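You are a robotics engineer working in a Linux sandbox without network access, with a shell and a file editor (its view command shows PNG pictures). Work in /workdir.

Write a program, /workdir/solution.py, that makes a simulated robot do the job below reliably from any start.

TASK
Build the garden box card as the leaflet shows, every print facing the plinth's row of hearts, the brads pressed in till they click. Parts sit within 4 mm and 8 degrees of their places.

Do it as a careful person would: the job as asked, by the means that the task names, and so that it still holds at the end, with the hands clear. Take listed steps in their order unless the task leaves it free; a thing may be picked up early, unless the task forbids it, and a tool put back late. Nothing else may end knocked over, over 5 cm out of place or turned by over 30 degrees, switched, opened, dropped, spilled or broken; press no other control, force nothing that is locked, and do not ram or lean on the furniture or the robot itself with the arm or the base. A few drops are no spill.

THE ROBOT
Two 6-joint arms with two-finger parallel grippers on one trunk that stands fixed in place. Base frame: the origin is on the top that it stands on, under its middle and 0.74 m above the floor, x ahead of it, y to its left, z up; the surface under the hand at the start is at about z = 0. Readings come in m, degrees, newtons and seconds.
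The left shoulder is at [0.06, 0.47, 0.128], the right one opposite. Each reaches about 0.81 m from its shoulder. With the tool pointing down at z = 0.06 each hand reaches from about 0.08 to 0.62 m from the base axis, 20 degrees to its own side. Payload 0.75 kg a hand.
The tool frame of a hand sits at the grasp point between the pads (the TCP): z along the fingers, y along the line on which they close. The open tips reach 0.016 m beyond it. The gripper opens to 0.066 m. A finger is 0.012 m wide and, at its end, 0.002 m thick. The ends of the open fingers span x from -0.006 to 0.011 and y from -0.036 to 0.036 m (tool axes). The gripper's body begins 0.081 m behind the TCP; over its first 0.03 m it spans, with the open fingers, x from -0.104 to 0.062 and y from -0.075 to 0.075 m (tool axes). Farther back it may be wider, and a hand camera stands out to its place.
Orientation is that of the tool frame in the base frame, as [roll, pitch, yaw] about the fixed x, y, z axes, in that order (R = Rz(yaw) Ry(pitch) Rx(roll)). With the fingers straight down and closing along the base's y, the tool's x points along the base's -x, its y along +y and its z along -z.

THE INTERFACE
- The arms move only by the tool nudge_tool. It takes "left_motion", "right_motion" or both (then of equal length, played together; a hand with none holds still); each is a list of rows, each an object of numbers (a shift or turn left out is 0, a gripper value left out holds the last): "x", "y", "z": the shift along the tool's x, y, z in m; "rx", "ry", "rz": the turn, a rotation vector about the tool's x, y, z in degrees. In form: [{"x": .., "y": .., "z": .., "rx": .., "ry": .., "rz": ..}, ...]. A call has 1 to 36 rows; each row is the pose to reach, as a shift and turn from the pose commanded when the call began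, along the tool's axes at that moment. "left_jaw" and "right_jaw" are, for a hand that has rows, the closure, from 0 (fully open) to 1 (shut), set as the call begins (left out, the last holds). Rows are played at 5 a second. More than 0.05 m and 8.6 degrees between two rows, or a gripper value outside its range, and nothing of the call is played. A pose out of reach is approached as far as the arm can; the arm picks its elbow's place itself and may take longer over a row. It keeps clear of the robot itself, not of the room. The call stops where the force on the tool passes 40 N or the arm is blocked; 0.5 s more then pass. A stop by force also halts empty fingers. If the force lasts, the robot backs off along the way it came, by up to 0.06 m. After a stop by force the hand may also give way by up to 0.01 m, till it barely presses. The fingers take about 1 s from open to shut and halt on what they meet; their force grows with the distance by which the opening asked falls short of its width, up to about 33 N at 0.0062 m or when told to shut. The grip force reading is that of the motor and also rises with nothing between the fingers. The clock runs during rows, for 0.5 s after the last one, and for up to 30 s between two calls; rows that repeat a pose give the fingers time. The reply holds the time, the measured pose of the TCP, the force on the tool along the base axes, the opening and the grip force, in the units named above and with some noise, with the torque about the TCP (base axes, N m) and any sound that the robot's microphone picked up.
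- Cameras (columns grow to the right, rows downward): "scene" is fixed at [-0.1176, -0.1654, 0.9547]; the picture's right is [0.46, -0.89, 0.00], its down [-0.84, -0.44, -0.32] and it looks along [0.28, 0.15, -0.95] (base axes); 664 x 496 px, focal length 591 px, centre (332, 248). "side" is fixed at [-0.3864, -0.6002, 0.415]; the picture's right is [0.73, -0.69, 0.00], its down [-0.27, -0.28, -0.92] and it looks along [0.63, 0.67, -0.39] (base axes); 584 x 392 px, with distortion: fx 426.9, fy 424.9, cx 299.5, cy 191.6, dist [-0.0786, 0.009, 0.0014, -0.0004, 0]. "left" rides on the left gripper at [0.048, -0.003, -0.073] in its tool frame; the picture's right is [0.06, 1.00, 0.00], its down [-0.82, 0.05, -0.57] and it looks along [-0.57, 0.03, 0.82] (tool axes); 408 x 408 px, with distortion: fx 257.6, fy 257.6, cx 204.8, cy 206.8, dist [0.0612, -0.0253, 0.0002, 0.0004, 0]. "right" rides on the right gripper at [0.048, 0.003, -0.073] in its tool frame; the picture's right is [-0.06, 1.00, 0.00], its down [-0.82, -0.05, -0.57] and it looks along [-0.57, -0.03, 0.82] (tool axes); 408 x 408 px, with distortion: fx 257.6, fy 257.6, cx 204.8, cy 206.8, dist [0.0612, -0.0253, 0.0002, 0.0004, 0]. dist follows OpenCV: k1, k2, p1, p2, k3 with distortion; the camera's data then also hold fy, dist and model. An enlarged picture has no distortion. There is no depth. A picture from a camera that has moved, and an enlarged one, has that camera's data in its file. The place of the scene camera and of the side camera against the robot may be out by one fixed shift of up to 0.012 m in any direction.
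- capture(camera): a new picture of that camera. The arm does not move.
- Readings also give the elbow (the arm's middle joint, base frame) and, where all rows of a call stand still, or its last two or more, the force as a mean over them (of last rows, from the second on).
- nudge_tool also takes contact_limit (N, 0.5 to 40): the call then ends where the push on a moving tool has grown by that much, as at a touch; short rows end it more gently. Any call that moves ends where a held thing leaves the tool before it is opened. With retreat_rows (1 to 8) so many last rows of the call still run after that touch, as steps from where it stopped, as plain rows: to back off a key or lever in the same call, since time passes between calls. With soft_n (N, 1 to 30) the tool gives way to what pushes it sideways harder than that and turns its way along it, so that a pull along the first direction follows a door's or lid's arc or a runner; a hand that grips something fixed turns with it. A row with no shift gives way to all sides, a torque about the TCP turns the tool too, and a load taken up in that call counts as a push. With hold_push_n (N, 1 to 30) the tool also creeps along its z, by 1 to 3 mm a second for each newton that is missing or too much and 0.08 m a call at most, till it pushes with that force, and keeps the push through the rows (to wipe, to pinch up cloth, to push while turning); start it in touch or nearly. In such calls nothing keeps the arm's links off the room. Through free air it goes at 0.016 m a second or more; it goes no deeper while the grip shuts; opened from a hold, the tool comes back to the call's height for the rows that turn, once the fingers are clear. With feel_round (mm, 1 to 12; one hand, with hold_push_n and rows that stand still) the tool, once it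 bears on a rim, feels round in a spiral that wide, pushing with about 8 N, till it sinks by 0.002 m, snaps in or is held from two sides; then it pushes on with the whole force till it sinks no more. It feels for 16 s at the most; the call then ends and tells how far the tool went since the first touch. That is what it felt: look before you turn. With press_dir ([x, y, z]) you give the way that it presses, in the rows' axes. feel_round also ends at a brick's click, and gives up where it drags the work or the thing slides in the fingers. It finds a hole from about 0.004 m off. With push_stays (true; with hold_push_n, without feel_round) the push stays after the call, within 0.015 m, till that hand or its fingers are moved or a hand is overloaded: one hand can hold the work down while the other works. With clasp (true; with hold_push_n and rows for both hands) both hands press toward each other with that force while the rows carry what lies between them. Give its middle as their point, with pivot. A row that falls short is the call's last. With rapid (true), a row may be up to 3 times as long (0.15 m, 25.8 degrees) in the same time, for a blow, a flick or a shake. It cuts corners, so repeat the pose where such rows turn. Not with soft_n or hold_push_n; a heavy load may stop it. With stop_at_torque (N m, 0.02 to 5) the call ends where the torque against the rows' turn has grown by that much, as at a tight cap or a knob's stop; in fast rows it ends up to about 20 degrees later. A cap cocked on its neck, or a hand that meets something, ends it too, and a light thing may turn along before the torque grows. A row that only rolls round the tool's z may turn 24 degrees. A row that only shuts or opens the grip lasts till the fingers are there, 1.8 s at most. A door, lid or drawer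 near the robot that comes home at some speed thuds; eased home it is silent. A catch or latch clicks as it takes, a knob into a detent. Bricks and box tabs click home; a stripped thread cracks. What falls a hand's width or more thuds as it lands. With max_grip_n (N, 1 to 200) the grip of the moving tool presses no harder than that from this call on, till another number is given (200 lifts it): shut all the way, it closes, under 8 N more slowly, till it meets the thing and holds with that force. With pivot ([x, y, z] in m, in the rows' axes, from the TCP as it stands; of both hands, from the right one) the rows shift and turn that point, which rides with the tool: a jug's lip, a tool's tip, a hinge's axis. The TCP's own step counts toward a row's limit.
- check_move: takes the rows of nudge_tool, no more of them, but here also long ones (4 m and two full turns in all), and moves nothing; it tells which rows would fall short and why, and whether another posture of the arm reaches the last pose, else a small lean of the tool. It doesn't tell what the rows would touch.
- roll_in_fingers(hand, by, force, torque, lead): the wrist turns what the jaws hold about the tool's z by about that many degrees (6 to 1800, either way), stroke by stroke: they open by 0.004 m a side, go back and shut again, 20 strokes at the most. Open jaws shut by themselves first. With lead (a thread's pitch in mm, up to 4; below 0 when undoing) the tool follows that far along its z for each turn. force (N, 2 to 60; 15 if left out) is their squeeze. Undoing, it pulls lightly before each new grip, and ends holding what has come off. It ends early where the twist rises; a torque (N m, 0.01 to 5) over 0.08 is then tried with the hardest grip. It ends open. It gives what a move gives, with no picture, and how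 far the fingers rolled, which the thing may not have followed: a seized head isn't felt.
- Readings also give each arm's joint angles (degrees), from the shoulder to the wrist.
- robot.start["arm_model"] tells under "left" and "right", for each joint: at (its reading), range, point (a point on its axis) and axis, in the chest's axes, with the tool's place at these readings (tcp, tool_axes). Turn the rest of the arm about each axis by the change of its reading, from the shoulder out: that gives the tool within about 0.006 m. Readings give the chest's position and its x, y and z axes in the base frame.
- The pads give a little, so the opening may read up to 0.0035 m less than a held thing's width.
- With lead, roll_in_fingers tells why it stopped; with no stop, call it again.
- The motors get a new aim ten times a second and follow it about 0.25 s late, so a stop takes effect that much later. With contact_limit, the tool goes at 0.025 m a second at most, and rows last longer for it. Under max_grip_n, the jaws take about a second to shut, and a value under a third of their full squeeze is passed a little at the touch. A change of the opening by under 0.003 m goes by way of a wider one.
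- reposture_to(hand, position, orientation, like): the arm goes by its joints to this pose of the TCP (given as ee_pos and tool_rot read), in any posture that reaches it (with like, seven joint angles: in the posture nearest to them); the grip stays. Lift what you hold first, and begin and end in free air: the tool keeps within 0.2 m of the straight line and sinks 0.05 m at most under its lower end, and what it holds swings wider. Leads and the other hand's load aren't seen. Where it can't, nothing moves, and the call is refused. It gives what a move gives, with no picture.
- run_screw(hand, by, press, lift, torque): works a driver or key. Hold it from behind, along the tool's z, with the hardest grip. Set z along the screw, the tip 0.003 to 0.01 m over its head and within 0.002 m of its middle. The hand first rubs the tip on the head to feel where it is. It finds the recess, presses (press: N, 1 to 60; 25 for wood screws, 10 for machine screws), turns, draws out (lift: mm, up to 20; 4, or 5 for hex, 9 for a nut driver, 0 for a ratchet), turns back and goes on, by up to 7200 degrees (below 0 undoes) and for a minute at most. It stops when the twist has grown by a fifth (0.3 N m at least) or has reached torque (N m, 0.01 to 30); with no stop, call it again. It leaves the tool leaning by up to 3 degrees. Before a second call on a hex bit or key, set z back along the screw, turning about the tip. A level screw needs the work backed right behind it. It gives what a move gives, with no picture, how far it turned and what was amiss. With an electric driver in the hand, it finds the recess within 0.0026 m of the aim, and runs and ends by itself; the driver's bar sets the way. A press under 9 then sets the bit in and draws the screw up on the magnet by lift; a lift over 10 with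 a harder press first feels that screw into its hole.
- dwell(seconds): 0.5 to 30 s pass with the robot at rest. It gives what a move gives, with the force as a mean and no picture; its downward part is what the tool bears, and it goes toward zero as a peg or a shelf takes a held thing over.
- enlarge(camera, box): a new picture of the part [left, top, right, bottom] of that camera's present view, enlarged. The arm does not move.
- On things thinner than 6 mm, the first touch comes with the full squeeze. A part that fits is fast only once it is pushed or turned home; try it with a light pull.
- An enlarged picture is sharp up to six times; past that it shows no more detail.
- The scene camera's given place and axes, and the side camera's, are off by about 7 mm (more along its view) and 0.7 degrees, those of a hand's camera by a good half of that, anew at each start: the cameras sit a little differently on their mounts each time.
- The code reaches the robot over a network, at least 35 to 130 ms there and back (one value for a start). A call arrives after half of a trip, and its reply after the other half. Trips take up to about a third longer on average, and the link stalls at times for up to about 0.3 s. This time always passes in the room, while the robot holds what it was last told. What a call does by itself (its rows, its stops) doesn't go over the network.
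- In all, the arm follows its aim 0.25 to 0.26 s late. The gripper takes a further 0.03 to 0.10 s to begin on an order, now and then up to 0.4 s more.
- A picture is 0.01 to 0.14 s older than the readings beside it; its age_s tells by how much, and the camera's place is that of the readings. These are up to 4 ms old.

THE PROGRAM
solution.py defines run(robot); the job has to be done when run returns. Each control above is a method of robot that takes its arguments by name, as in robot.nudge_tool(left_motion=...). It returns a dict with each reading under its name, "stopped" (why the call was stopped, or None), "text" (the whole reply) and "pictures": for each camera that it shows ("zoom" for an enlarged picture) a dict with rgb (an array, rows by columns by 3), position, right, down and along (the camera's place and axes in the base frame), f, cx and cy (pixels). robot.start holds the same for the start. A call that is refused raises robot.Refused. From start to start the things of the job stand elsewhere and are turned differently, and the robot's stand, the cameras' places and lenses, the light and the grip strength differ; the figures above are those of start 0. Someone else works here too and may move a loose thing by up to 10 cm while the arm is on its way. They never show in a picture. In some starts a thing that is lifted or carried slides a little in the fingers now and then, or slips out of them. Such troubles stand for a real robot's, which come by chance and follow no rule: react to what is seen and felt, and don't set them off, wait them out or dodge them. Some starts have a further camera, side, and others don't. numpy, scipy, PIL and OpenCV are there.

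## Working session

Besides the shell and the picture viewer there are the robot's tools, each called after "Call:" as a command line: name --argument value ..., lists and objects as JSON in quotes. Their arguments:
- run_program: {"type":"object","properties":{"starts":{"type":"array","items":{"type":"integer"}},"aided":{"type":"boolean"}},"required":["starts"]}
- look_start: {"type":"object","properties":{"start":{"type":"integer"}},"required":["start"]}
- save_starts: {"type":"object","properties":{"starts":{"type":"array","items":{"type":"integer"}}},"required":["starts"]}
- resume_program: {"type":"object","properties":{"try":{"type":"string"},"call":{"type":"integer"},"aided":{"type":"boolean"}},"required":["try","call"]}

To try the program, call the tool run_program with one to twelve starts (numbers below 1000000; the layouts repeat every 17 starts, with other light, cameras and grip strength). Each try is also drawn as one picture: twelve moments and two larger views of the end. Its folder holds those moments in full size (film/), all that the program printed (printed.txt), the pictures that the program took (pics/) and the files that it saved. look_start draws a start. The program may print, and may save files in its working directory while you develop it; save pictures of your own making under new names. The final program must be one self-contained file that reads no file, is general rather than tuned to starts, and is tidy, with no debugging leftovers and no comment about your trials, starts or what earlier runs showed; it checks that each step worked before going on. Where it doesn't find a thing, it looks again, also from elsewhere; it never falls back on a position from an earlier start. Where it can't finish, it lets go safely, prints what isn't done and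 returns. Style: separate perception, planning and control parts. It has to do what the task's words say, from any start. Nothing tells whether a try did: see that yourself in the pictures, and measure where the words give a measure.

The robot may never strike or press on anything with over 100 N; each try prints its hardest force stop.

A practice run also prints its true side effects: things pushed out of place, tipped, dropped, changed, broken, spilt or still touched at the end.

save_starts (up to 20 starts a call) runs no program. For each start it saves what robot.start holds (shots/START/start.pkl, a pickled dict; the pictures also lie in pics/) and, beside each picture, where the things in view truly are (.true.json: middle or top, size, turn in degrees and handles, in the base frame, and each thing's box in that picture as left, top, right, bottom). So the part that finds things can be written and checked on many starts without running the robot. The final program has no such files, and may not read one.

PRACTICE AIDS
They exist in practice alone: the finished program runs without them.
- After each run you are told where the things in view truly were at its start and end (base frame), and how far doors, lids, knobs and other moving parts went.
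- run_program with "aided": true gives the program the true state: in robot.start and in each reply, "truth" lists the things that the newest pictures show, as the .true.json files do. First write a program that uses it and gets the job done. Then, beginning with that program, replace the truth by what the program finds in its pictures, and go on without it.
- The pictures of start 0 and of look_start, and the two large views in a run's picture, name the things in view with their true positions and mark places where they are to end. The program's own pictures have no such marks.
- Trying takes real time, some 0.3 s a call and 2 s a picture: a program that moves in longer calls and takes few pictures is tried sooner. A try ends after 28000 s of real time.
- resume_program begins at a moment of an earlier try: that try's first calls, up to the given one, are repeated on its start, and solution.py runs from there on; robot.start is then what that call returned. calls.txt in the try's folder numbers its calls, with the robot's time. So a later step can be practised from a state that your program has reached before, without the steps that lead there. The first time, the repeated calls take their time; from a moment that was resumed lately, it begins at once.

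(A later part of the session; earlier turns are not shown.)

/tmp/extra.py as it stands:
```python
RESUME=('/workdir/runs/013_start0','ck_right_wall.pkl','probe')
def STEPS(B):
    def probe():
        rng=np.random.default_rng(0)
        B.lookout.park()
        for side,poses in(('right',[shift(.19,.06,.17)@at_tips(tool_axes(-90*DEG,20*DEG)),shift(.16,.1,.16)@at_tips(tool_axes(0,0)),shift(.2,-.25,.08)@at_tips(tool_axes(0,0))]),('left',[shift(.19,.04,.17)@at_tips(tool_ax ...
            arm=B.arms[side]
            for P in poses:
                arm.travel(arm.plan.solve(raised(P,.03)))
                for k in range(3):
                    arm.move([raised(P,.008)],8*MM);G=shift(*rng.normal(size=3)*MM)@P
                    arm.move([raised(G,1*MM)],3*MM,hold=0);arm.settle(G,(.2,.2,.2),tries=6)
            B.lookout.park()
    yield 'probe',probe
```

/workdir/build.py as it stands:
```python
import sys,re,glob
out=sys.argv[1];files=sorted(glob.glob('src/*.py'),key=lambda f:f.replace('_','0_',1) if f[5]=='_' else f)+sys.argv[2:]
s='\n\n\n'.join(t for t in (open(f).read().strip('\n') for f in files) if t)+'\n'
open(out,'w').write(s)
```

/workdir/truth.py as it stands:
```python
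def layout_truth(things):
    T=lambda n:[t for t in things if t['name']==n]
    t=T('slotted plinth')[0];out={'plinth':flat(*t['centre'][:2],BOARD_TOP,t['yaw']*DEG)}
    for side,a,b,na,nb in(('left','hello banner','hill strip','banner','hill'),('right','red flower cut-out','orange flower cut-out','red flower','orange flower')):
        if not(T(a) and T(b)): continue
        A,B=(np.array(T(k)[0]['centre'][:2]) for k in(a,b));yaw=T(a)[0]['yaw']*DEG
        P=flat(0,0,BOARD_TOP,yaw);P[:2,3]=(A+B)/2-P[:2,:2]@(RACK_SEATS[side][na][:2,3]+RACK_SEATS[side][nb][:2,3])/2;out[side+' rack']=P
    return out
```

Call:
resume_program --try "013_start0" --call 435 --aided true

```text
start 0: the program ran to its end; ended at 711 s after 27 calls; force stops 0; side effects: none; picture: runs/015_start0/film.png
truly, at the start (base frame, m): slotted plinth middle [0.22, 0.023, 0.009], turned -174.0 degrees; sky panel middle [0.158, 0.27, 0.065], turned -92.0 degrees; tree cut-out middle [0.246, -0.258, 0.057], turned -87.0 degrees; cloud cut-out middle [0.249, -0.328, 0.058], turned -87.0 degrees; sun cut-out middle [0.242, -0.188, 0.062], turned -87.0 degrees; hill strip middle [0.117, 0.271, 0.038], turned -92.0 degrees; pink flower cut-out middle [0.193, -0.287, 0.041], turned -87.0 degrees; orange flower cut-out middle [0.196, -0.339, 0.044], turned -87.0 degrees; butterfly cut-out middle [0.191, -0.235, 0.047], turned -87.0 degrees; red flower cut-out middle [0.188, -0.183, 0.039], turned -87.0 degrees; meadow strip middle [0.075, 0.273, 0.028], turned -92.0 degrees; hello banner middle [0.033, 0.274, 0.022], turned -92.0 degrees; dotted side wall middle [0.201, 0.268, 0.071], turned -92.0 degrees; dotted side wall middle [0.243, 0.266, 0.071], turned -92.0 degrees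; roof strip middle [0.106, -0.265, 0.03], turned -87.0 degrees; pink brad middle [0.049, 0.119, 0.009], turned -52.0 degrees
truly, at the end (base frame, m): slotted plinth middle [0.191, 0.059, 0.009], turned -89.0 degrees; sky panel middle [0.248, 0.06, 0.063], turned -89.0 degrees; tree cut-out middle [0.223, 0.104, 0.055], turned -89.0 degrees; cloud cut-out middle [0.224, 0.06, 0.056], turned -89.0 degrees; sun cut-out middle [0.224, 0.016, 0.06], turned -89.0 degrees; hill strip middle [0.201, 0.059, 0.036], turned -89.0 degrees; pink flower cut-out middle [0.179, 0.109, 0.039], turned -89.0 degrees; orange flower cut-out middle [0.179, 0.076, 0.042], turned -89.0 degrees; butterfly cut-out middle [0.18, 0.042, 0.045], turned -89.0 degrees; red flower cut-out middle [0.181, 0.008, 0.037], turned -89.0 degrees; meadow strip middle [0.158, 0.058, 0.026], turned -89.0 degrees; hello banner middle [0.136, 0.058, 0.02], turned -89.0 degrees; dotted side wall middle [0.189, 0.133, 0.069], turned -179.0 degrees; dotted side wall middle [0.243, 0.266, 0.071], turned -92.0 degrees; roof strip middle [0.106, -0.265, 0.03], turned -87.0 degrees; pink brad middle [0.049, 0.119, 0.009], turned -52.0 degrees
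FAILED probe Unreachable('out of reach')
end 462 711 34
```

```bash
cd /workdir && wc -l src/*.py dev.py mock.py && cat src/h_job.py
```

```text
   102 src/a_geometry.py
   283 src/b_models.py
   314 src/c_perception.py
    78 src/d2_brads.py
   194 src/d_world.py
    62 src/e_kin.py
    95 src/f2_grips.py
   142 src/f3_brads.py
   226 src/f_plan.py
   170 src/g_control.py
   507 src/h_job.py
   136 dev.py
    90 mock.py
  2399 total
# ======================================================================================
# The job
# ======================================================================================


class Lost(Trouble):
    """A thing is not where it was believed to be."""

    def __init__(self, thing):
        super().__init__("the " + thing.name + " is not where it was")
        self.thing = thing


def corners_of(*things):
    return np.vstack([apply(thing.pose(), thing.shape.corners()) for thing in things])


class Lookout:
    """Takes the pictures that keep the world up to date, and looks for what is missing."""

    BENCH = [(0.1, -0.08), (0.28, -0.27), (0.08, 0.1), (0.02, -0.26), (0.26, 0.05), (0.22, 0.28), (0.02, 0.26)]

    def __init__(self, robot, world, arms):
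        self.robot, self.world, self.arms = robot, world, arms

    def park(self, *arms):
        """Takes hands out of the way, high up on their own sides."""
        for arm in arms or self.arms.values():
            sign = arm.hand.sign
            angles = arm.plan.solve(shift(0.24, 0.27 * sign, 0.27) @ tool_axes(100 * DEG * sign, 10 * DEG))
            if abs(angles - arm.hand.angles).max() > 4 * DEG:
                arm.travel(angles)

    def free_arms(self, place):
        arms = [arm for arm in self.arms.values() if not self.world.load(arm.hand.tool)]
        return sorted(arms, key=lambda arm: -arm.hand.sign * (place[1] - 0.03))

    def wide_pictures(self, points, margin):
        """Pictures of a region: from the fixed cameras, then from the hands, from ever new sides."""
        place = points.mean(0)
        self.park()
        for camera in self.world.fixed_cameras.values():
            yield photograph(self.robot, self.world, camera, points, margin)
        for arm, azimuth in itertools.product(self.free_arms(place), (180, 130, 80)):
            for _ in arm.visit(place, azimuth * DEG * arm.hand.sign, 68 * DEG, 0.28, count=1):
                yield arm.photograph()
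            self.park(arm)

    def bench_pictures(self):
        """Pictures that together show the whole bench."""
        self.park()
        for camera in self.world.fixed_cameras.values():
            yield photograph(self.robot, self.world, camera)
        for azimuth, place in itertools.product((100, 170), np.pad(self.BENCH, ((0, 0), (0, 1)))):
            arm = self.free_arms(place)[0]
            self.park(arm.other)
            for _ in arm.visit(place, azimuth * DEG * arm.hand.sign, 72 * DEG, 0.27, count=1):
                yield arm.photograph()

    def find(self, thing, span, sigma):
        """Looks for a board that may have been moved, and turned by up to `span` degrees."""
        self.world.belief.loosen(thing, sigma)
        for picture in self.wide_pictures(corners_of(thing), 2 * sigma[0]):
            if self.world.search(picture, thing, np.arange(-span, span + 1, 8) * DEG):
                return
        raise Trouble("the " + thing.name + " cannot be found")

    def see(self, arm, thing, held=None, points=None):
        """Measures a thing with its load, and a part held near it, with one picture of a hand's camera.

        Tells whether the held part was seen.
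        """
        world = self.world
        if points is None:
            points = corners_of(*world.with_load(thing), *[held] * bool(held))
        picture = arm.photograph(points, 8 * MM)
        if not world.track(picture, thing):
            raise Lost(thing)
        return held and world.track(picture, held, (0,) if world.holder(held) is arm.hand else (0, 3, 12))

    def see_from(self, arm, thing, azimuth, elevation, distance):
        for _ in arm.visit(corners_of(*self.world.with_load(thing)).mean(0), azimuth, elevation, distance, count=2):
            try:
                return self.see(arm, thing)
            except Lost:
                continue
        raise Lost(thing)

    def inspect(self, brad, spot):
        """Looks closely at a spot from two sides; if a brad lies there, measures how it rests."""
        world, scores = self.world, []
        for arm in self.free_arms(spot):
            self.park(arm.other)
            toward = arm.hand.kinematics.points[1] - spot
            for turned in np.radians([-45, 45, -135, 135]):
                for _ in arm.visit(spot, np.arctan2(toward[1], toward[0]) + turned, 52 * DEG, 0.16, count=1):
                    sighting = sight_brad(world, arm.photograph(spot[None], 32 * MM), spot)
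                    scores += [sighting.scores] if sighting else []
                    if sighting and len(scores) > 1 and world.adopt_brad(brad, sighting, np.mean(scores, axis=0)):
                        return True
        return False

    def find_brad(self, brad):
        world, tried = self.world, []
        pictures = self.bench_pictures()
        while True:
            while world.spots:
                spot = world.spots.pop(0)
                if all(norm(spot - other) > 15 * MM for other in tried):
                    tried.append(spot)
                    if self.inspect(brad, spot):
                        return
            picture = next(pictures, None)
            if picture is None:
                raise Trouble("a brad cannot be found")
            world.note_spots(brad_spots(world, picture))

    def see_fingertips(self, arm):
        hand = arm.hand
        hand.fingertips.shape = fingertips_shape(hand.gap)
        picture = arm.photograph(apply(hand.pose(), hand.fingertips.shape.rows[:, :3]), 8 * MM)
        return self.world.confirm(picture, [hand.fingertips], hidden=False)

    def calibrate(self, arm):
        """Learns where the camera sits from the fingertips, and the joints' errors from the plinth."""
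        world, sign, known = self.world, arm.hand.sign, 0
        for azimuth, elevation in ((110, 52), (180, 72), (40, 72)):
            for _ in arm.visit(world.plinth.pose()[:3, 3], azimuth * DEG * sign, elevation * DEG, 0.21, count=1):
                known += known < 2 and bool(self.see_fingertips(arm))
                self.see(arm, world.plinth)
        for _ in arm.visit(np.array([0.12, 0.03 + 0.04 * sign, 0]), 130 * DEG * sign, 75 * DEG, 0.25, count=1):
            world.note_spots(brad_spots(world, arm.photograph()))
        self.park(arm)

    def survey(self):
        world = self.world
        self.find(world.plinth, 180, spread((20, 20, 0), 0))
        for thing in (*world.racks.values(), world.easel):
            self.find(thing, 8, spread((15, 15, 0), 0))
        world.note_spots(brad_spots(world, next(self.bench_pictures())))


class Watch:
    """The free hand's view of a part that the other hand brings to the plinth."""

    def __init__(self, lookout, arm, part, goals, *view):
        self.lookout, self.arm, self.part = lookout, arm.other, part
        self.posts = self.arm.visit(*view, [arm.plan.solve(pose) for pose in goals])
        self.move_on()
        self.look()

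    def move_on(self):
        if not next(self.posts, False):
            raise Trouble("the " + self.part.name + " cannot be seen from any side")

    def look(self):
        self.lookout.see(self.arm, self.lookout.world.plinth)

    def measure(self, thing, points=None):
        """Measures the held part against a thing, from another post if it does not show from this one."""
        while not self.lookout.see(self.arm, thing, self.part, points):
            self.move_on()


class Builder:
    """The steps of the leaflet."""

    def __init__(self, robot):
        self.world = World(robot.start)
        left, right = (Arm(robot, self.world, side) for side in ("left", "right"))
        left.other, right.other = right, left
        self.arms = {"left": left, "right": right}
        self.lookout = Lookout(robot, self.world, self.arms)
        self.plans = {}

    # ---- what all steps share

    def insist(self, step, *arguments):
        """Repeats a step after looking for what it has lost."""
        for _ in range(4):
            try:
                return step(*arguments)
            except Interrupted as stop:
                self.back_off(stop.arm)
            except Lost as lost:
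                self.look_for(lost.thing)
        return step(*arguments)

    def look_for(self, thing):
        while thing.parent:
            thing = thing.parent
        if thing in self.world.brads:
            self.world.lose_brad(thing)
        else:
            self.lookout.find(thing, 24, World.MOVED * 1.4)

    def back_off(self, arm):
        for part in self.world.load(arm.hand.tool):
            if arm.hand.gap < 0.5 * MM:
                if part not in self.world.brads:
                    raise Trouble("the " + part.name + " has slipped out of the fingers")
                self.world.lose_brad(part)
        arm.withdraw(20 * MM)

    def close_on(self, arm, goal, opening, width, tolerance):
        """Lowers the open fingers round a thing and shuts them; if they miss it, opens and withdraws."""
        try:
            arm.move([goal], 4 * MM)
            arm.settle(goal, tolerance, axes=goal[:3, :3], tries=4)
            if abs(arm.set_gap(0) - width + 0.6 * MM) < 1 * MM + 0.06 * width:
                return True
        except Interrupted:
            pass
        arm.set_gap(opening)
        arm.withdraw(20 * MM)
        return False

    def grasp(self, arm, part, grip, opening, width):
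        """Comes down on a part, with a close look at it on the way, and lifts it."""
        world, bearer = self.world, part.parent or part
        arm.approach(part.pose() @ grip, opening, 0.03)
        self.lookout.see(arm, bearer)
        arm.move([raised(part.pose() @ grip, 19 * MM)])
        if bearer is part:
            self.lookout.see(arm, part)
        goal = part.pose() @ grip
        arm.settle(raised(goal, 17 * MM), (2, 1, 2), axes=goal[:3, :3])
        if not self.close_on(arm, goal, opening, width, (1.2, 0.6, 1.2)):
            world.belief.loosen(bearer, World.SLID)
            raise Lost(bearer)
        world.pinched(part, arm.hand, grip)
        world.belief.loosen(bearer, World.SLID * (bearer is not part))

    def offset(self, part, home, point=(0, 0, 0)):
        """How far a point of a part is from its place, as a twist in the axes of the part's home on the plinth."""
        return pose_twist(inv(self.world.plinth.pose() @ home @ shift(*point)) @ part.pose() @ shift(*point))

    # ---- the plinth

    def plinth_grip(self, arm, poses):
        """The tool's pose in the plinth's frame for pinching the wood between two long slots."""
        options = []
        for yaw in (0, np.pi):
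            grip = shift(0, -11 * MM, -3 * MM) @ at_tips(tool_axes(yaw))
            try:
                path = arm.plan.line([pose @ grip for pose in poses], 0.02, arm.plan.solve(poses[0] @ grip))
            except Unreachable:
                continue
            options.append((max(map(arm.plan.strain, path)) + 0.3 * abs(path[-1][5]), grip))
        if not options:
            raise Unreachable("the plinth cannot be turned")
        return min(options, key=lambda option: option[0])[1]

    def face_plinth(self):
        """Slides the plinth to the work place, with its hearts toward the robot."""
        world, arm = self.world, self.arms["left"]
        plinth = world.plinth
        for _ in range(4):
            error = pose_twist(inv(WORK_PLACE) @ plinth.pose())
            if norm(error[:2]) < 8 * MM and abs(error[5]) < 4 * DEG:
                return
            self.make_room()
            self.lookout.park(arm.other)
            poses = plinth_slide(world)[0]
            grip = self.plinth_grip(arm, [plinth.pose()] + poses)
            arm.approach(plinth.pose() @ grip, 42 * MM, 0.06)
            self.lookout.see(arm, plinth)
            arm.move([raised(plinth.pose() @ grip, 9 * MM)], 8 * MM)
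            self.lookout.see(arm, plinth)
            arm.settle(raised(plinth.pose() @ grip, 5 * MM), (1.5, 0.45, 1), axes=plinth.pose()[:3, :3])
            arm.move([plinth.pose() @ grip], 1.5 * MM, touching=True)
            if abs(arm.set_gap(0) - 39 * MM) < 4 * MM:
                grip = inv(plinth.pose()) @ arm.hand.pose()
                arm.move([at_height(pose, plinth.pose()[2, 3]) @ grip for pose in poses], 5 * MM, touching=True, hold=2)
                reached = arm.hand.pose() @ inv(grip)
                plinth.value = flat(*reached[:2, 3], plinth.pose()[2, 3], heading(reached))
                arm.set_gap(41.6 * MM, rows=8)
            world.belief.loosen(plinth, World.SLID * 3)
            arm.withdraw(8 * MM, 2 * MM)
            self.lookout.see_from(arm, plinth, 110 * DEG, 55 * DEG, 0.21)
        raise Trouble("the plinth does not come to the work place")

    def make_room(self):
        """Sets aside the brads that lie where the plinth is to go."""
        world, brad = self.world, self.world.brads[0]
        for _ in range(8):
            distances = [norm(spot[:2] - WORK_PLACE[:2, 3]) for spot in world.spots]
            if min(distances, default=1) > WORK_RADIUS:
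                return
            if self.lookout.inspect(brad, world.spots.pop(np.argmin(distances))):
                self.take_brad(brad, [])

    # ---- the cards

    def take_card(self, arm, card):
        self.lookout.see_from(arm, card.parent, 170 * DEG * arm.hand.sign, 58 * DEG, 0.25)
        self.plans[card] = CardPlan(arm.plan, card)
        self.grasp(arm, card, self.plans[card].grip, CardPlan.OPEN, 2 * MM)
        arm.withdraw(18 * MM)

    def seat_card(self, arm, card):
        world, plinth, plan = self.world, self.world.plinth, self.plans[card]

        def goal(height, across=0.0):
            return plinth.pose() @ over_seat(plan.seat, height, plan.lean, across) @ inv(card.value)

        def tab_offset():
            return self.offset(card, plan.seat, (0, -TAB_DEPTH, 0))

        outward = 0.02 * (np.sign(plan.seat[:2, 3] @ plan.seat[:2, 2]) if card.name in WALLS else 1)
        entry = arm.plan.clear_above(goal(TAB_DEPTH, outward), arm.hand.gap, 0.02)
        watch = Watch(self.lookout, arm, card, [goal(0), entry], apply(plinth.pose(), plan.seat[:3, 3] / 2 + 0.02 * UP),
                      heading(plinth.pose()) - (90 - 48 * arm.hand.sign) * DEG, 38 * DEG, 0.3)
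        arm.approach(goal(TAB_DEPTH, outward), None, 0.02)
        for across in np.array([0, 0, 0.8, -0.8, 1.6, -1.6]) * MM:
            arm.move([goal(TAB_DEPTH + 8 * MM)], 8 * MM)
            watch.measure(plinth)
            self.lookout.see(arm, plinth, card)
            half = (card.shape.tab / 2 - 2) * MM
            tab = apply(card.value, [(-half, -TAB_DEPTH, 0), (half, -TAB_DEPTH, 0)])
            arm.move([goal(TAB_DEPTH + 3 * MM, across)], 3 * MM, hold=0)
            arm.settle(goal(TAB_DEPTH + 2 * MM, across), (0.8, 1.0, 0.45), tab, (plinth.pose() @ plan.seat)[:3, :3])
            arm.move([goal(max(plan.early - 1 * MM, 6 * MM), across)], 1.5 * MM, touching=True)
            if plan.early < 6 * MM and tab_offset()[1] < 10 * MM:
                arm.move([goal(plan.early or -1 * MM)], 2 * MM, touching=True)
            world.touched(plinth, card)
            watch.measure(plinth)
            along, height, aside = tab_offset()[:3]
            if height < plan.early + 3 * MM and max(abs(along), abs(aside)) < 3 * MM:
                break
            arm.move([raised(arm.hand.pose(), TAB_DEPTH + 4 * MM - height)], 3 * MM, touching=True, hold=0)
        else:
            raise Trouble("the " + card.name + " does not go into its slot")
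        arm.set_gap(CardPlan.RELEASED)
        world.attach(card, plinth, plan.seat @ shift(y=max(height, 0) / 2), World.STANDING + spread((0, 2.5, 0), (0, 0, 1)))
        arm.withdraw(18 * MM)
        watch.look()

    def is_home(self, part, home, mm=2.0, degrees=4.0):
        offset = abs(self.offset(part, home))
        return not self.world.holder(part) and offset[:3].max() < mm * MM and offset[3:].max() < degrees * DEG

    def build_card(self, card):
        arm = self.arms["left" if card.name in RACK_SEATS["left"] else "right"]
        for _ in range(3):
            if not self.world.holder(card):
                self.take_card(arm, card)
            self.seat_card(arm, card)
            if self.is_home(card, self.plans[card].seat):
                return
        raise Trouble("the " + card.name + " does not sit right")

    # ---- the roof

    def roof_heights(self):
        """How high the roof's two ends are above their places."""
        return apply(inv(self.world.plinth.pose() @ ROOF_ON_WALLS) @ self.world.roof.pose(), ROOF_SLOTS)[:, 2]

    def watch_roof(self, arm, grip):
        home = self.world.plinth.pose() @ ROOF_ON_WALLS
        return Watch(self.lookout, arm, self.world.roof, [home @ grip, raised(home @ grip, 0.04)], home[:3, 3] - 0.02 * UP,
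                     heading(home) - (90 - 25 * arm.hand.sign) * DEG, 35 * DEG, 0.24)

    def thread_roof(self, arm, watch):
        """Lowers one end of the roof over its wall's tab, and then the other; the walls may lean."""
        world, roof = self.world, self.world.roof
        stages = np.array([[(11, 18), (3.5, 10.5)], [(3, 10.5), (2, 2)]]) * MM
        for aside in np.array([0, 0, 0, 0.7, -0.7, 0, 1.4, -1.4, 0]) * MM:
            threaded = self.roof_heights() < 6 * MM
            if threaded.all():
                return
            end = int(threaded[0])
            over, sunk = (lambda k=k: over_walls(world, end, stages[end, k], aside) @ inv(roof.value) for k in (0, 1))
            arm.move([raised(over(), 1 * MM)], 3 * MM, touching=True)
            watch.measure(world.plinth, corners_of(roof))
            arm.settle(over(), (0.4, 1.0, 1.2), apply(roof.value, ROOF_SLOTS[end:end + 1]), roof.pose()[:3, :3])
            arm.move([sunk()], 1.5 * MM, touching=True)
            world.touched(roof, *(world.cards[name] for name in WALLS))
            watch.measure(world.plinth, corners_of(roof))
        raise Trouble("the roof does not go over the walls' tabs")

    def rest_roof(self, arm, watch):
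        """Sets the walls upright by the roof, and lets go of it."""
        world, roof = self.world, self.world.roof
        home = world.plinth.pose() @ ROOF_ON_WALLS
        arm.settle(raised(home, 1.5 * MM) @ inv(roof.value), (0.5, 1.0, 1.2), apply(roof.value, ROOF_SLOTS), home[:3, :3])
        arm.move([raised(home, -0.5 * MM) @ inv(roof.value)], 1 * MM, touching=True)
        arm.set_gap(62 * MM)
        world.attach(roof, world.plinth, ROOF_ON_WALLS, spread((2, 1, 1), (0.5, 0.5, 0.5)))
        world.touched(*(world.cards[name] for name in WALLS))
        arm.withdraw(12 * MM)
        watch.look()

    def build_roof(self):
        world, arm, roof = self.world, self.arms["right"], self.world.roof
        for _ in range(4):
            if self.is_home(roof, ROOF_ON_WALLS):
                return
            if not world.holder(roof):
                self.lookout.see_from(arm, roof.parent, -170 * DEG, 58 * DEG, 0.25)
                on_walls = roof.parent is world.plinth
                self.grasp(arm, roof, roof_grip(arm.plan), MAX_GAP, 52 * MM)
                if not on_walls:
                    arm.withdraw(12 * MM)
            watch = self.watch_roof(arm, inv(roof.value))
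            if norm(self.offset(roof, ROOF_ON_WALLS)[:3]) > 0.015:
                arm.approach(over_walls(world, 0, (11 * MM, 18 * MM)) @ inv(roof.value), None, 0.012)
                self.lookout.see(arm, world.plinth, roof)
            watch.measure(world.plinth)
            self.thread_roof(arm, watch)
            self.rest_roof(arm, watch)
        raise Trouble("the roof does not sit right")

    # ---- the brads

    def take_brad(self, brad, holes):
        """Lifts a brad, and sets it down again unless it can go into a hole from this grip."""
        world = self.world
        plan = self.plans[brad] = BradPlan([arm.plan for arm in self.arms.values()], brad, holes)
        arm = self.arms[plan.side]
        self.lookout.park(arm.other)
        brad.attach(None, plan.source, world.play(brad) + spread(0.3, 1))
        self.grasp(arm, brad, plan.grip, BradPlan.OPEN, 18 * MM)
        arm.withdraw(12 * MM)
        if plan.seat is None:
            goal = plan.rest @ inv(brad.value)
            arm.approach(goal, None, 0.015)
            arm.settle(raised(goal, 3 * MM), (2, 2, 1))
            arm.move([goal], 1 * MM, touching=True)
            arm.set_gap(BradPlan.OPEN, rows=6)
            world.attach(brad, None, plan.rest, spread(1, 1))
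            world.lose_brad(brad)
            arm.withdraw(20 * MM)

    def seat_brad(self, arm, brad):
        world, roof, seat_pose = self.world, self.world.roof, self.plans[brad].seat

        def goal(height):
            return raised(roof.pose() @ seat_pose, height) @ inv(brad.value)

        def tip_offset():
            return apply(inv(roof.pose() @ seat_pose) @ brad.pose(), -PIN * UP) + PIN * UP

        hole = apply(roof.pose(), seat_pose[:3, 3])
        watch = Watch(self.lookout, arm, brad, [goal(0), goal(0.04)], hole, -130 * DEG * arm.hand.sign, 24 * DEG, 0.2)
        around = hole + block((-0.025, 0.025), (-0.025, 0.025), (0, 0.02))
        arm.approach(goal(PIN), None, 0.015)
        self.lookout.see(arm, roof, brad)
        for _ in range(5):
            arm.move([goal(PIN + 5 * MM)], 3 * MM)
            watch.measure(roof, around)
            arm.settle(goal(PIN + 2 * MM), (0.5, 0.5, 1), apply(brad.value, [-PIN * UP]))
            arm.move([goal(2 * MM)], 1.5 * MM, touching=True)
            world.touched(roof, brad)
            watch.measure(roof, around)
            if tip_offset()[2] < 5.5 * MM:
                break
        else:
            raise Trouble("a brad does not go into its hole")
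        arm.heard = ""
        for depth in (0, 1.5, 3, 5, 7, 10):
            arm.move([goal(-depth * MM)], 1 * MM, touching=True, hold=2)
            if "click" in arm.heard:
                break
        arm.set_gap(BradPlan.RELEASED)
        world.attach(brad, roof, seat_pose, spread((0.4, 0.4, 2), (2, 2, 0)))
        world.touched(roof, *(world.cards[name] for name in WALLS))
        arm.withdraw(14 * MM)
        watch.look()

    def build_brad(self, brad):
        world = self.world
        holes = [x for x in BRAD_HOLES if all(abs(other.value[0, 3] - x) > 0.01 for other in world.load(world.roof))]
        for _ in range(5):
            if brad.parent is world.roof:
                return
            if not world.holder(brad):
                self.lookout.find_brad(brad)
                self.take_brad(brad, holes)
            if world.holder(brad):
                self.seat_brad(self.arms[self.plans[brad].side], brad)
        raise Trouble("a brad cannot be brought into its hole")

    def steps(self):
        world = self.world
        yield "finding the things", self.lookout.survey
        for arm in self.arms.values():
            yield "calibrating the " + arm.side + " arm", lambda arm=arm: self.insist(self.lookout.calibrate, arm)
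        yield "turning the plinth", lambda: self.insist(self.face_plinth)
        for name in PLINTH_SEATS:
            yield name, lambda name=name: self.insist(self.build_card, world.cards[name])
        yield "roof", lambda: self.insist(self.build_roof)
        for brad in world.brads:
            yield brad.name, lambda brad=brad: self.insist(self.build_brad, brad)
        yield "clearing the hands", self.lookout.park


def run(robot):
    builder = Builder(robot)
    steps = list(builder.steps())
    for index, (name, step) in enumerate(steps):
        try:
            step()
        except (Trouble, robot.Refused) as trouble:
            print("Stopped:", trouble)
            print("Not done:", ", ".join(name for name, _ in steps[index:]))
            return
```

```bash
cd /workdir && cat src/g_control.py && cat dev.py && cat mk.sh
```

```text
# ======================================================================================
# Control
# ======================================================================================


class Slack:
    """By how much each joint trails its command: a sag, plus friction against its last motion."""

    def __init__(self):
        self.state = np.radians([(0, 0.2), (-0.65, 0.55), (-0.5, 0.45), (0, 0.15), (0, 0.2), (0, 0.2)])
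        self.scale = np.radians([0.06, 0.25, 0.25, 0.08, 0.08, 0.08])
        self.covariance = np.eye(2) * np.square(self.scale)[:, None, None]

    def lead(self, directions):
        return self.state[:, 0] + directions * self.state[:, 1]

    def learn(self, directions, trailing, travel):
        drift = np.square(self.scale * min(1.0, 0.15 + travel))
        self.covariance += drift[:, None, None] * np.diag([1, 0.15])
        for k in np.flatnonzero(abs(directions) == 1):
            row = np.array([1, directions[k]])
            gain = self.covariance[k] @ row / (row @ self.covariance[k] @ row + (0.06 * DEG) ** 2)
            self.state[k] += gain * np.clip(trailing[k] - row @ self.state[k], -0.6 * DEG, 0.6 * DEG)
            self.covariance[k] -= np.outer(gain, row @ self.covariance[k])
        self.state[:, 1] = np.clip(self.state[:, 1], 0.05 * DEG, 1.0 * DEG)


class Interrupted(Trouble):
    """The robot stopped a motion by itself."""

    def __init__(self, arm, reason):
        super().__init__("the " + arm.side + " arm stopped: " + reason)
        self.arm = arm


class Arm:
    """Moves one arm and takes pictures with its camera."""

    def __init__(self, robot, world, side):
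        self.robot, self.world, self.side = robot, world, side
        self.hand = world.hands[side]
        self.plan = Planner(world, self.hand)
        self.slack = Slack()
        self.other = None        # the other arm
        self.aim = None          # the posture that was last commanded
        self.heard = ""

    def receive(self, reply):
        for hand in self.world.hands.values():
            hand.read(reply)
        self.heard += reply["text"]
        return reply

    def take_over(self):
        """Commands the present posture outright, so that later rows start from a known pose."""
        self.aim = self.hand.angles + self.slack.lead(0)
        pose = self.hand.kinematics.forward(self.aim)[0]
        self.receive(self.robot.reposture_to(
            hand=self.side, position=pose[:3, 3].tolist(), like=np.insert(np.degrees(self.aim), 2, 0).tolist(),
            orientation=Rotation.from_matrix(pose[:3, :3]).as_euler("xyz", degrees=True).tolist()))

    def send(self, aims, gap=None, **options):
        """Plays commanded postures as rows, with more rows in between where two are too far apart."""
        def pose(angles):
            return self.hand.kinematics.forward(angles)[0]

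        if self.aim is None:
            self.take_over()
        rows = []
        for a, b in zip([self.aim] + aims, aims):
            move = pose_twist(inv(pose(a)) @ pose(b))
            rows += list(np.linspace(a, b, int(max(norm(move[:3]) / 0.044, norm(move[3:]) / (7.8 * DEG))) + 2)[1:])
        if gap is not None:
            options[self.side + "_jaw"] = float(np.clip(1 - gap / MAX_GAP, 0, 1))
        while rows:
            origin = inv(pose(self.aim))
            moves = [pose_twist(origin @ pose(angles)) / np.repeat((1, DEG), 3) for angles in rows[:36]]
            motion = [dict(zip(("x", "y", "z", "rx", "ry", "rz"), move.tolist())) for move in moves]
            reply = self.receive(self.robot.nudge_tool(**{self.side + "_motion": motion}, **options))
            if reply["stopped"]:
                self.aim = None
                raise Interrupted(self, reply["stopped"])
            self.aim, rows = rows[len(motion) - 1], rows[36:]

    def follow(self, path, gap=None, hold=1, touching=False, **options):
        """Goes through postures, leading each joint by its slack; learns the slack in free air."""
        start = self.hand.angles
        directions = np.clip(np.diff([start] + path, axis=0) / (0.03 * DEG), -1, 1)
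        aims = [angles + self.slack.lead(direction) for angles, direction in zip(path, directions)]
        self.send(aims + aims[-1:] * hold, gap, **options)
        if not touching:
            self.slack.learn(directions[-1], aims[-1] - self.hand.angles, norm(path[-1] - start))

    def move(self, poses, step=0.01, **options):
        self.follow(self.plan.line(poses, step), **options)

    def travel(self, angles, gap=None):
        """Goes to a posture by a free route; the fingers open on the way only if they have room."""
        widest = max(self.hand.gap, gap or 0)
        if gap is None or Obstacles(self.world, self.hand, widest).clearance(self.hand.angles) > 8 * MM:
            self.follow(self.plan.route(angles, widest), gap)
        else:
            self.follow(self.plan.route(angles, self.hand.gap))
            self.set_gap(gap)

    def approach(self, pose, gap, height):
        """Travels to the given height above a pose, coming down the last part on a straight line."""
        self.travel(self.plan.solve(self.plan.clear_above(pose, gap or self.hand.gap, height)), gap)
        self.move([raised(pose, height)])

    def withdraw(self, height, step=4 * MM):
        """Rises slowly out of touch, and on until the hand can travel freely."""
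        self.move([raised(self.hand.pose(), height)], step, touching=True, hold=0)
        self.move([self.plan.clear_above(self.hand.pose(), self.hand.gap, 0.01)], 8 * MM, hold=0)

    def visit(self, target, azimuth, elevation, distance, other_postures=(), count=3):
        """Goes to one viewing posture after another, and pauses at each."""
        for angles in itertools.islice(self.plan.views(target, azimuth, elevation, distance, other_postures), count):
            try:
                if abs(angles - self.hand.angles).max() > 2 * DEG or self.hand.gap < MAX_GAP - 2 * MM:
                    self.travel(angles, MAX_GAP)
            except Unreachable:
                continue
            yield True

    def misfit(self, goal, points, axes):
        """How far points of the tool are from where the goal puts them, along the given axes."""
        return (apply(self.hand.pose(), points) - apply(goal, points)) @ axes

    def settle(self, goal, tolerance, points=((0, 0, TIP),), axes=np.eye(3), tries=8):
        """Corrects until the points are within the tolerance (mm), or the tries are used up."""
        for count in range(tries):
            if (abs(self.misfit(goal, points, axes)) < np.multiply(tolerance, MM * (1 + 0.08 * count))).all():
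                return
            self.move([goal], 0.01, hold=0)

    def set_gap(self, gap, rows=4, **options):
        """Opens or shuts the fingers with the joints relaxed, and returns the opening reached."""
        for _ in range(3):
            before = self.hand.gap
            self.send([self.hand.angles + self.slack.lead(0)] * rows, gap, **options)
            if abs(self.hand.gap - gap) < 1 * MM or abs(self.hand.gap - before) < 0.3 * MM:
                break
        return self.hand.gap

    def photograph(self, points=None, margin=12 * MM):
        """A picture of the hand's camera, enlarged on the given points."""
        return photograph(self.robot, self.world, self.hand.camera, points, margin)


def photograph(robot, world, camera, points=None, margin=12 * MM):
    lens = robot.start["pictures"][camera.name]
    size = np.array(lens["rgb"].shape[1::-1], float)
    low, high = np.zeros(2), size
    if points is not None:
        local = apply(inv(camera.pose()), points)
        depth = np.maximum(local[:, 2:], 0.02)
        pixels = local[:, :2] / depth * lens["f"] + (lens["cx"], lens["cy"])
        border = margin * lens["f"] / depth
        low, high = np.clip((pixels - border).min(0), 0, size), np.clip((pixels + border).max(0), 0, size)
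    extent = size * np.clip(((high - low) / size).max(), 1 / 5, 1)
    corner = np.clip((low + high - extent) / 2, 0, size - extent)
    box = np.clip(np.r_[corner, corner + extent], 0, np.r_[size, size])
    data = robot.enlarge(camera=camera.name, box=box.tolist())["pictures"]["zoom"]
    if camera.name in world.hands:
        hand = world.hands[camera.name]
        hand.note(camera_pose(data) @ inv(hand.mount), hand.angles)
    return Picture(data, camera)


import pickle, time, traceback, os, copy
def fname(f): return getattr(f, 'name', None) or 'joints ' + str(f.rows.start)
def dump_state(B):
    W = B.world
    return dict(frames=[(fname(f), fname(f.parent) if getattr(f, 'parent', None) else None, f.value.copy()) for f in W.belief.frames],
                cov=W.belief.covariance.copy(), hands={s: (h.joints.reading.copy(), h.gap) for s, h in W.hands.items()},
                arms={s: (a.aim, a.slack.state.copy(), a.slack.covariance.copy()) for s, a in B.arms.items()},
                plans={c.name: {k: v for k, v in p.__dict__.items() if k not in ('world', 'obstacles', 'seats')} for c, p in B.plans.items()},
                brads=[b.shape is not None for b in W.brads], spots=list(W.spots))
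def load_state(B, S):
    W = B.world; by = {fname(f): f for f in W.belief.frames}; n = len(W.belief.covariance); idx = []; src = []
    for k, (name, parent, value) in enumerate(S['frames']):
        if name not in by: continue
        f = by[name]; f.value = value.copy(); idx += list(range(f.rows.start, f.rows.stop)); src += list(range(6 * k, 6 * k + 6))
        if hasattr(f, 'parent'): f.parent = by[parent] if parent else None
    W.belief.covariance[np.ix_(idx, idx)] = S['cov'][np.ix_(src, src)]
    for s, h in W.hands.items(): h.joints.reading, h.gap = S['hands'][s]
    for s, a in B.arms.items(): a.aim, a.slack.state, a.slack.covariance = S['arms'][s]
    for name, d in S['plans'].items():
        p = CardPlan.__new__(CardPlan); p.__dict__.update(d); B.plans[by[name]] = p
    for b, has in zip(W.brads, S.get('brads') or []): b.shape = brad_shape() if has else None
    W.spots = list(S.get('spots', []))
    W.update_slots()
def overlay(M, pic, things, hands, scale=1.5, gamma=.75):
    e = Edges(pic, things, *M.surroundings(pic, hands)); im = cv2.resize(((pic.rgb[..., ::-1] / 255.) ** gamma * 255).astype(np.uint8), None, fx=scale, fy=scale, interpolation=cv2.INTER_CUBIC)
    if len(e.pixels) == 0: return im
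    pl, st = pic.edges_across(e.pixels, e.normals, e.dark, 7); hit = ((abs(pl) < 1.3) & (st > .4)).any(1)
    for p, h in zip(e.pixels, hit): cv2.circle(im, tuple(np.round(((p + .5) * scale - .5) * 8).astype(int).tolist()), 6, (0, 255, 0) if h else (0, 0, 255), -1, cv2.LINE_AA, 3)
    return im
def tw(t): return '[' + ' '.join('%.1f' % v for v in np.asarray(t) / np.repeat((MM, DEG), 3)) + ']'
def mm(t): return '[' + ' '.join('%.1f' % (v / MM) for v in np.ravel(t)) + ']'
class Dev: B = None; calls = 0; t = 0.; last = None; truth = {}; out = None; n = 0; quiet = False; step = ''
def say(*a):
    if Dev.out is None: Dev.out = open('log.txt', 'w')
    print('%4d' % Dev.calls, *a, file=Dev.out, flush=True)
class Proxy:
    def __init__(s, r, start=None): s.r = r; s.start = start or r.start; s.Refused = r.Refused
    def __getattr__(s, k):
        def call(**kw):
            rep = getattr(s.r, k)(**kw); Dev.calls += 1; Dev.t = rep.get('time_s', Dev.t)
            if 'left_force' in rep: Dev.last = rep
            if rep.get('truth'): Dev.truth = rep['truth']
            if rep.get('stopped'): say('STOPPED', rep['stopped'])
            for l in rep['text'].split('\n'):
                if any(w in l for w in ('sound', 'heard', 'click', 'thud')): say('SOUND', l[:200])
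            if Dev.calls < 12: say(k, rep['text'][:600].replace('\n', ' | ')) if k == 'enlarge' and Dev.n == 0 else None
            return rep
        return call
_confirm = World.confirm; _match = Matcher.match; _search = World.search
def match(s, *a):
    Dev.res = _match(s, *a); return Dev.res
Matcher.match = match
def confirm(s, picture, things, needed=0.6, least=25, hidden=True):
    S = dump_state(Dev.B); f = things[0]; c0 = picture.camera.pose(); p0 = f.pose(); v0 = f.value.copy(); t = time.time()
    r = _confirm(s, picture, things, needed, least, hidden); Dev.n += 1
    rel = pose_twist(inv(inv(c0) @ p0) @ inv(picture.camera.pose()) @ f.pose())
    say('  see', Dev.n, picture.camera.name, '->', f.name, 'OK' if r else 'FAIL', ' '.join('%s%d:%.2f' % (t_.name[:3], n, sh) for t_, (n, sh) in zip(things, Dev.res) if n), 'rel', tw(rel), 'own', tw(pose_twist(inv(v0) @ f.value)), '%.1fs' % (time.time() - t))
    if not Dev.quiet:
        cv2.imwrite('o%03d.jpg' % Dev.n, overlay(s.matcher, picture, things, s.hands.values() if hidden else []), [cv2.IMWRITE_JPEG_QUALITY, 88])
        pickle.dump(dict(S=S, rgb=cv2.imencode('.png', picture.rgb)[1], f=picture.focal, c=picture.centre + .5, cam=picture.camera.name, things=[t_.name for t_ in things]), open('s%03d.pkl' % Dev.n, 'wb'))
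    return r
World.confirm = confirm
_settle = Arm.settle
def settle(s, goal, tolerance, points=((0, 0, TIP),), axes=np.eye(3), tries=8):
    c = Dev.calls; e0 = s.misfit(goal, points, axes); _settle(s, goal, tolerance, points, axes, tries)
    say('  settle', s.side, Dev.calls - c, mm(e0), '->', mm(s.misfit(goal, points, axes)))
Arm.settle = settle
_move = Arm.move
def move(s, poses, step=0.01, **o):
    _move(s, poses, step, **o)
    if o.get('touching'): say('  touch', s.side, 'err', mm(s.misfit(poses[-1], ((0, 0, TIP),), np.eye(3))), 'F', Dev.last[s.side + '_force'], 'gap', Dev.last[s.side + '_finger_gap'])
Arm.move = move
_gap = Arm.set_gap
def set_gap(s, gap, *a, **o):
    g = _gap(s, gap, *a, **o); say('  gap', s.side, mm(gap), mm(g), Dev.last[s.side + '_gripper_force']); return g
Arm.set_gap = set_gap
_se = Builder.offset
def offset(s, part, *a):
    e = _se(s, part, *a); say('  offset', part.name, tw(e)); return e
Builder.offset = offset
_rh = Builder.roof_heights
def roof_heights(s):
    h = _rh(s); W = s.world
    say('  roof', mm(apply(inv(W.plinth.pose() @ ROOF_ON_WALLS) @ W.roof.pose(), ROOF_SLOTS) - ROOF_SLOTS), 'tabs', mm([apply(W.cards[n].value, (0, .114, 0))[:2] for n in WALLS] - ROOF_SLOTS[:, :2])); return h
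Builder.roof_heights = roof_heights
_bp = BradPlan.__init__
def bp(P, *a):
    t = time.time(); _bp(P, *a)
    say('  bradplan', P.side, 'angle', P.angle, 'at', mm(P.source[:3, 3]), 'axis', P.source[:3, 2].round(2), 'hole %d spin %d' % (P.seat[0, 3] / MM, heading(P.seat) / DEG) if P.seat is not None else 'REST ' + mm(P.rest[:3, 3]) + str(P.rest[:3, 2].round(2)), '%.1fs' % (time.time() - t))
BradPlan.__init__ = bp
_sb = sight_brad
def sight_brad(world, picture, spot):
    S = _sb(world, picture, spot); best = {}
    if S:
        for k in np.argsort(-S.scores): best.setdefault(round(S.ATTITUDES[k][0] / DEG), (round(S.ATTITUDES[k][1] / DEG), round(float(S.scores[k]), 3)))
    say('  sight', picture.camera.name, mm(spot), best); cv2.imwrite('b%03d.png' % Dev.calls, picture.rgb[..., ::-1]); return S
_ns = World.note_spots
def note_spots(s, spots):
    _ns(s, spots); say('  spots', *map(mm, spots), 'all', len(s.spots))
World.note_spots = note_spots
_lf = Builder.look_for
def look_for(s, thing):
    say('LOST', thing.name); _lf(s, thing)
Builder.look_for = look_for
_cp = CardPlan.__init__
def cp(s, planner, card, *a):
    _cp(s, planner, card, *a); U = turn(x=90 * DEG) @ s.grip @ shift(3 * MM, 0, TIP)
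    say('  plan', card.name, planner.hand.side, mm(U[:3, 3]), 'tilt', np.degrees(np.arcsin(U[0, 2])).round(), 'early', s.early)
CardPlan.__init__ = cp
def status(B):
    W = B.world; P = W.plinth.pose()
    say('  state plinth', mm(P[:3, 3]), np.degrees(heading(P)).round(1), *['%s %s %s' % (k, np.degrees(h.joints.value).round(1), tw(pose_twist(h.tool.value))) for k, h in W.hands.items()])
    for t in Dev.truth:
        if t['name'] == 'slotted plinth': say('  truth plinth', t['centre'], t['yaw'])
def run(robot):
    start = None
    if RESUME:
        start = pickle.load(open(RESUME[0] + '/start.pkl', 'rb')); S = pickle.load(open(RESUME[0] + '/' + RESUME[1], 'rb')); Dev.calls = S['calls']
    R = Proxy(robot, start); pickle.dump({k: v for k, v in R.start.items()}, open('start.pkl', 'wb'))
    Dev.B = B = Builder(R); steps = list(STEPS(B) if STEPS else B.steps()); first = 0
    if RESUME: load_state(B, S); first = [n for n, _ in steps].index(S['next'] if len(RESUME) < 3 else RESUME[2])
    t0 = time.time(); done = []
    for index, (name, step) in list(enumerate(steps))[first:]:
        S = dump_state(B); S.update(calls=Dev.calls, next=name); pickle.dump(S, open('ck_%s.pkl' % name.replace(' ', '_'), 'wb'))
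        say('==', name, 'sim', round(Dev.t), 'real', round(time.time() - t0)); Dev.step = name
        try: step(); status(B)
        except Exception as e:
            say(traceback.format_exc()); print('FAILED', name, repr(e)); break
    S = dump_state(B); S.update(calls=Dev.calls, next=''); pickle.dump(S, open('ck_end.pkl', 'wb'))
    print('end', Dev.calls, round(Dev.t), round(time.time() - t0))
RESUME = None; STEPS = None
_follow = Arm.follow
def follow(s, path, gap=None, hold=1, touching=False, **o):
    q0 = s.hand.angles.copy(); st = s.slack.state.copy(); a0 = s.aim; _follow(s, path, gap, hold, touching, **o)
    with open('joints.pkl', 'ab') as f: pickle.dump(dict(call=Dev.calls, side=s.side, q0=q0, path=np.array(path), a0=a0, aim=s.aim, q=s.hand.angles.copy(), state=st, hold=hold, touching=touching, gap=gap), f)
Arm.follow = follow
#!/bin/bash
# mk.sh [python snippet appended to the dev build]
printf '%s\n' "$1" > /tmp/extra.py
python3 build.py solution.py dev.py /tmp/extra.py && python3 -m py_compile solution.py
```

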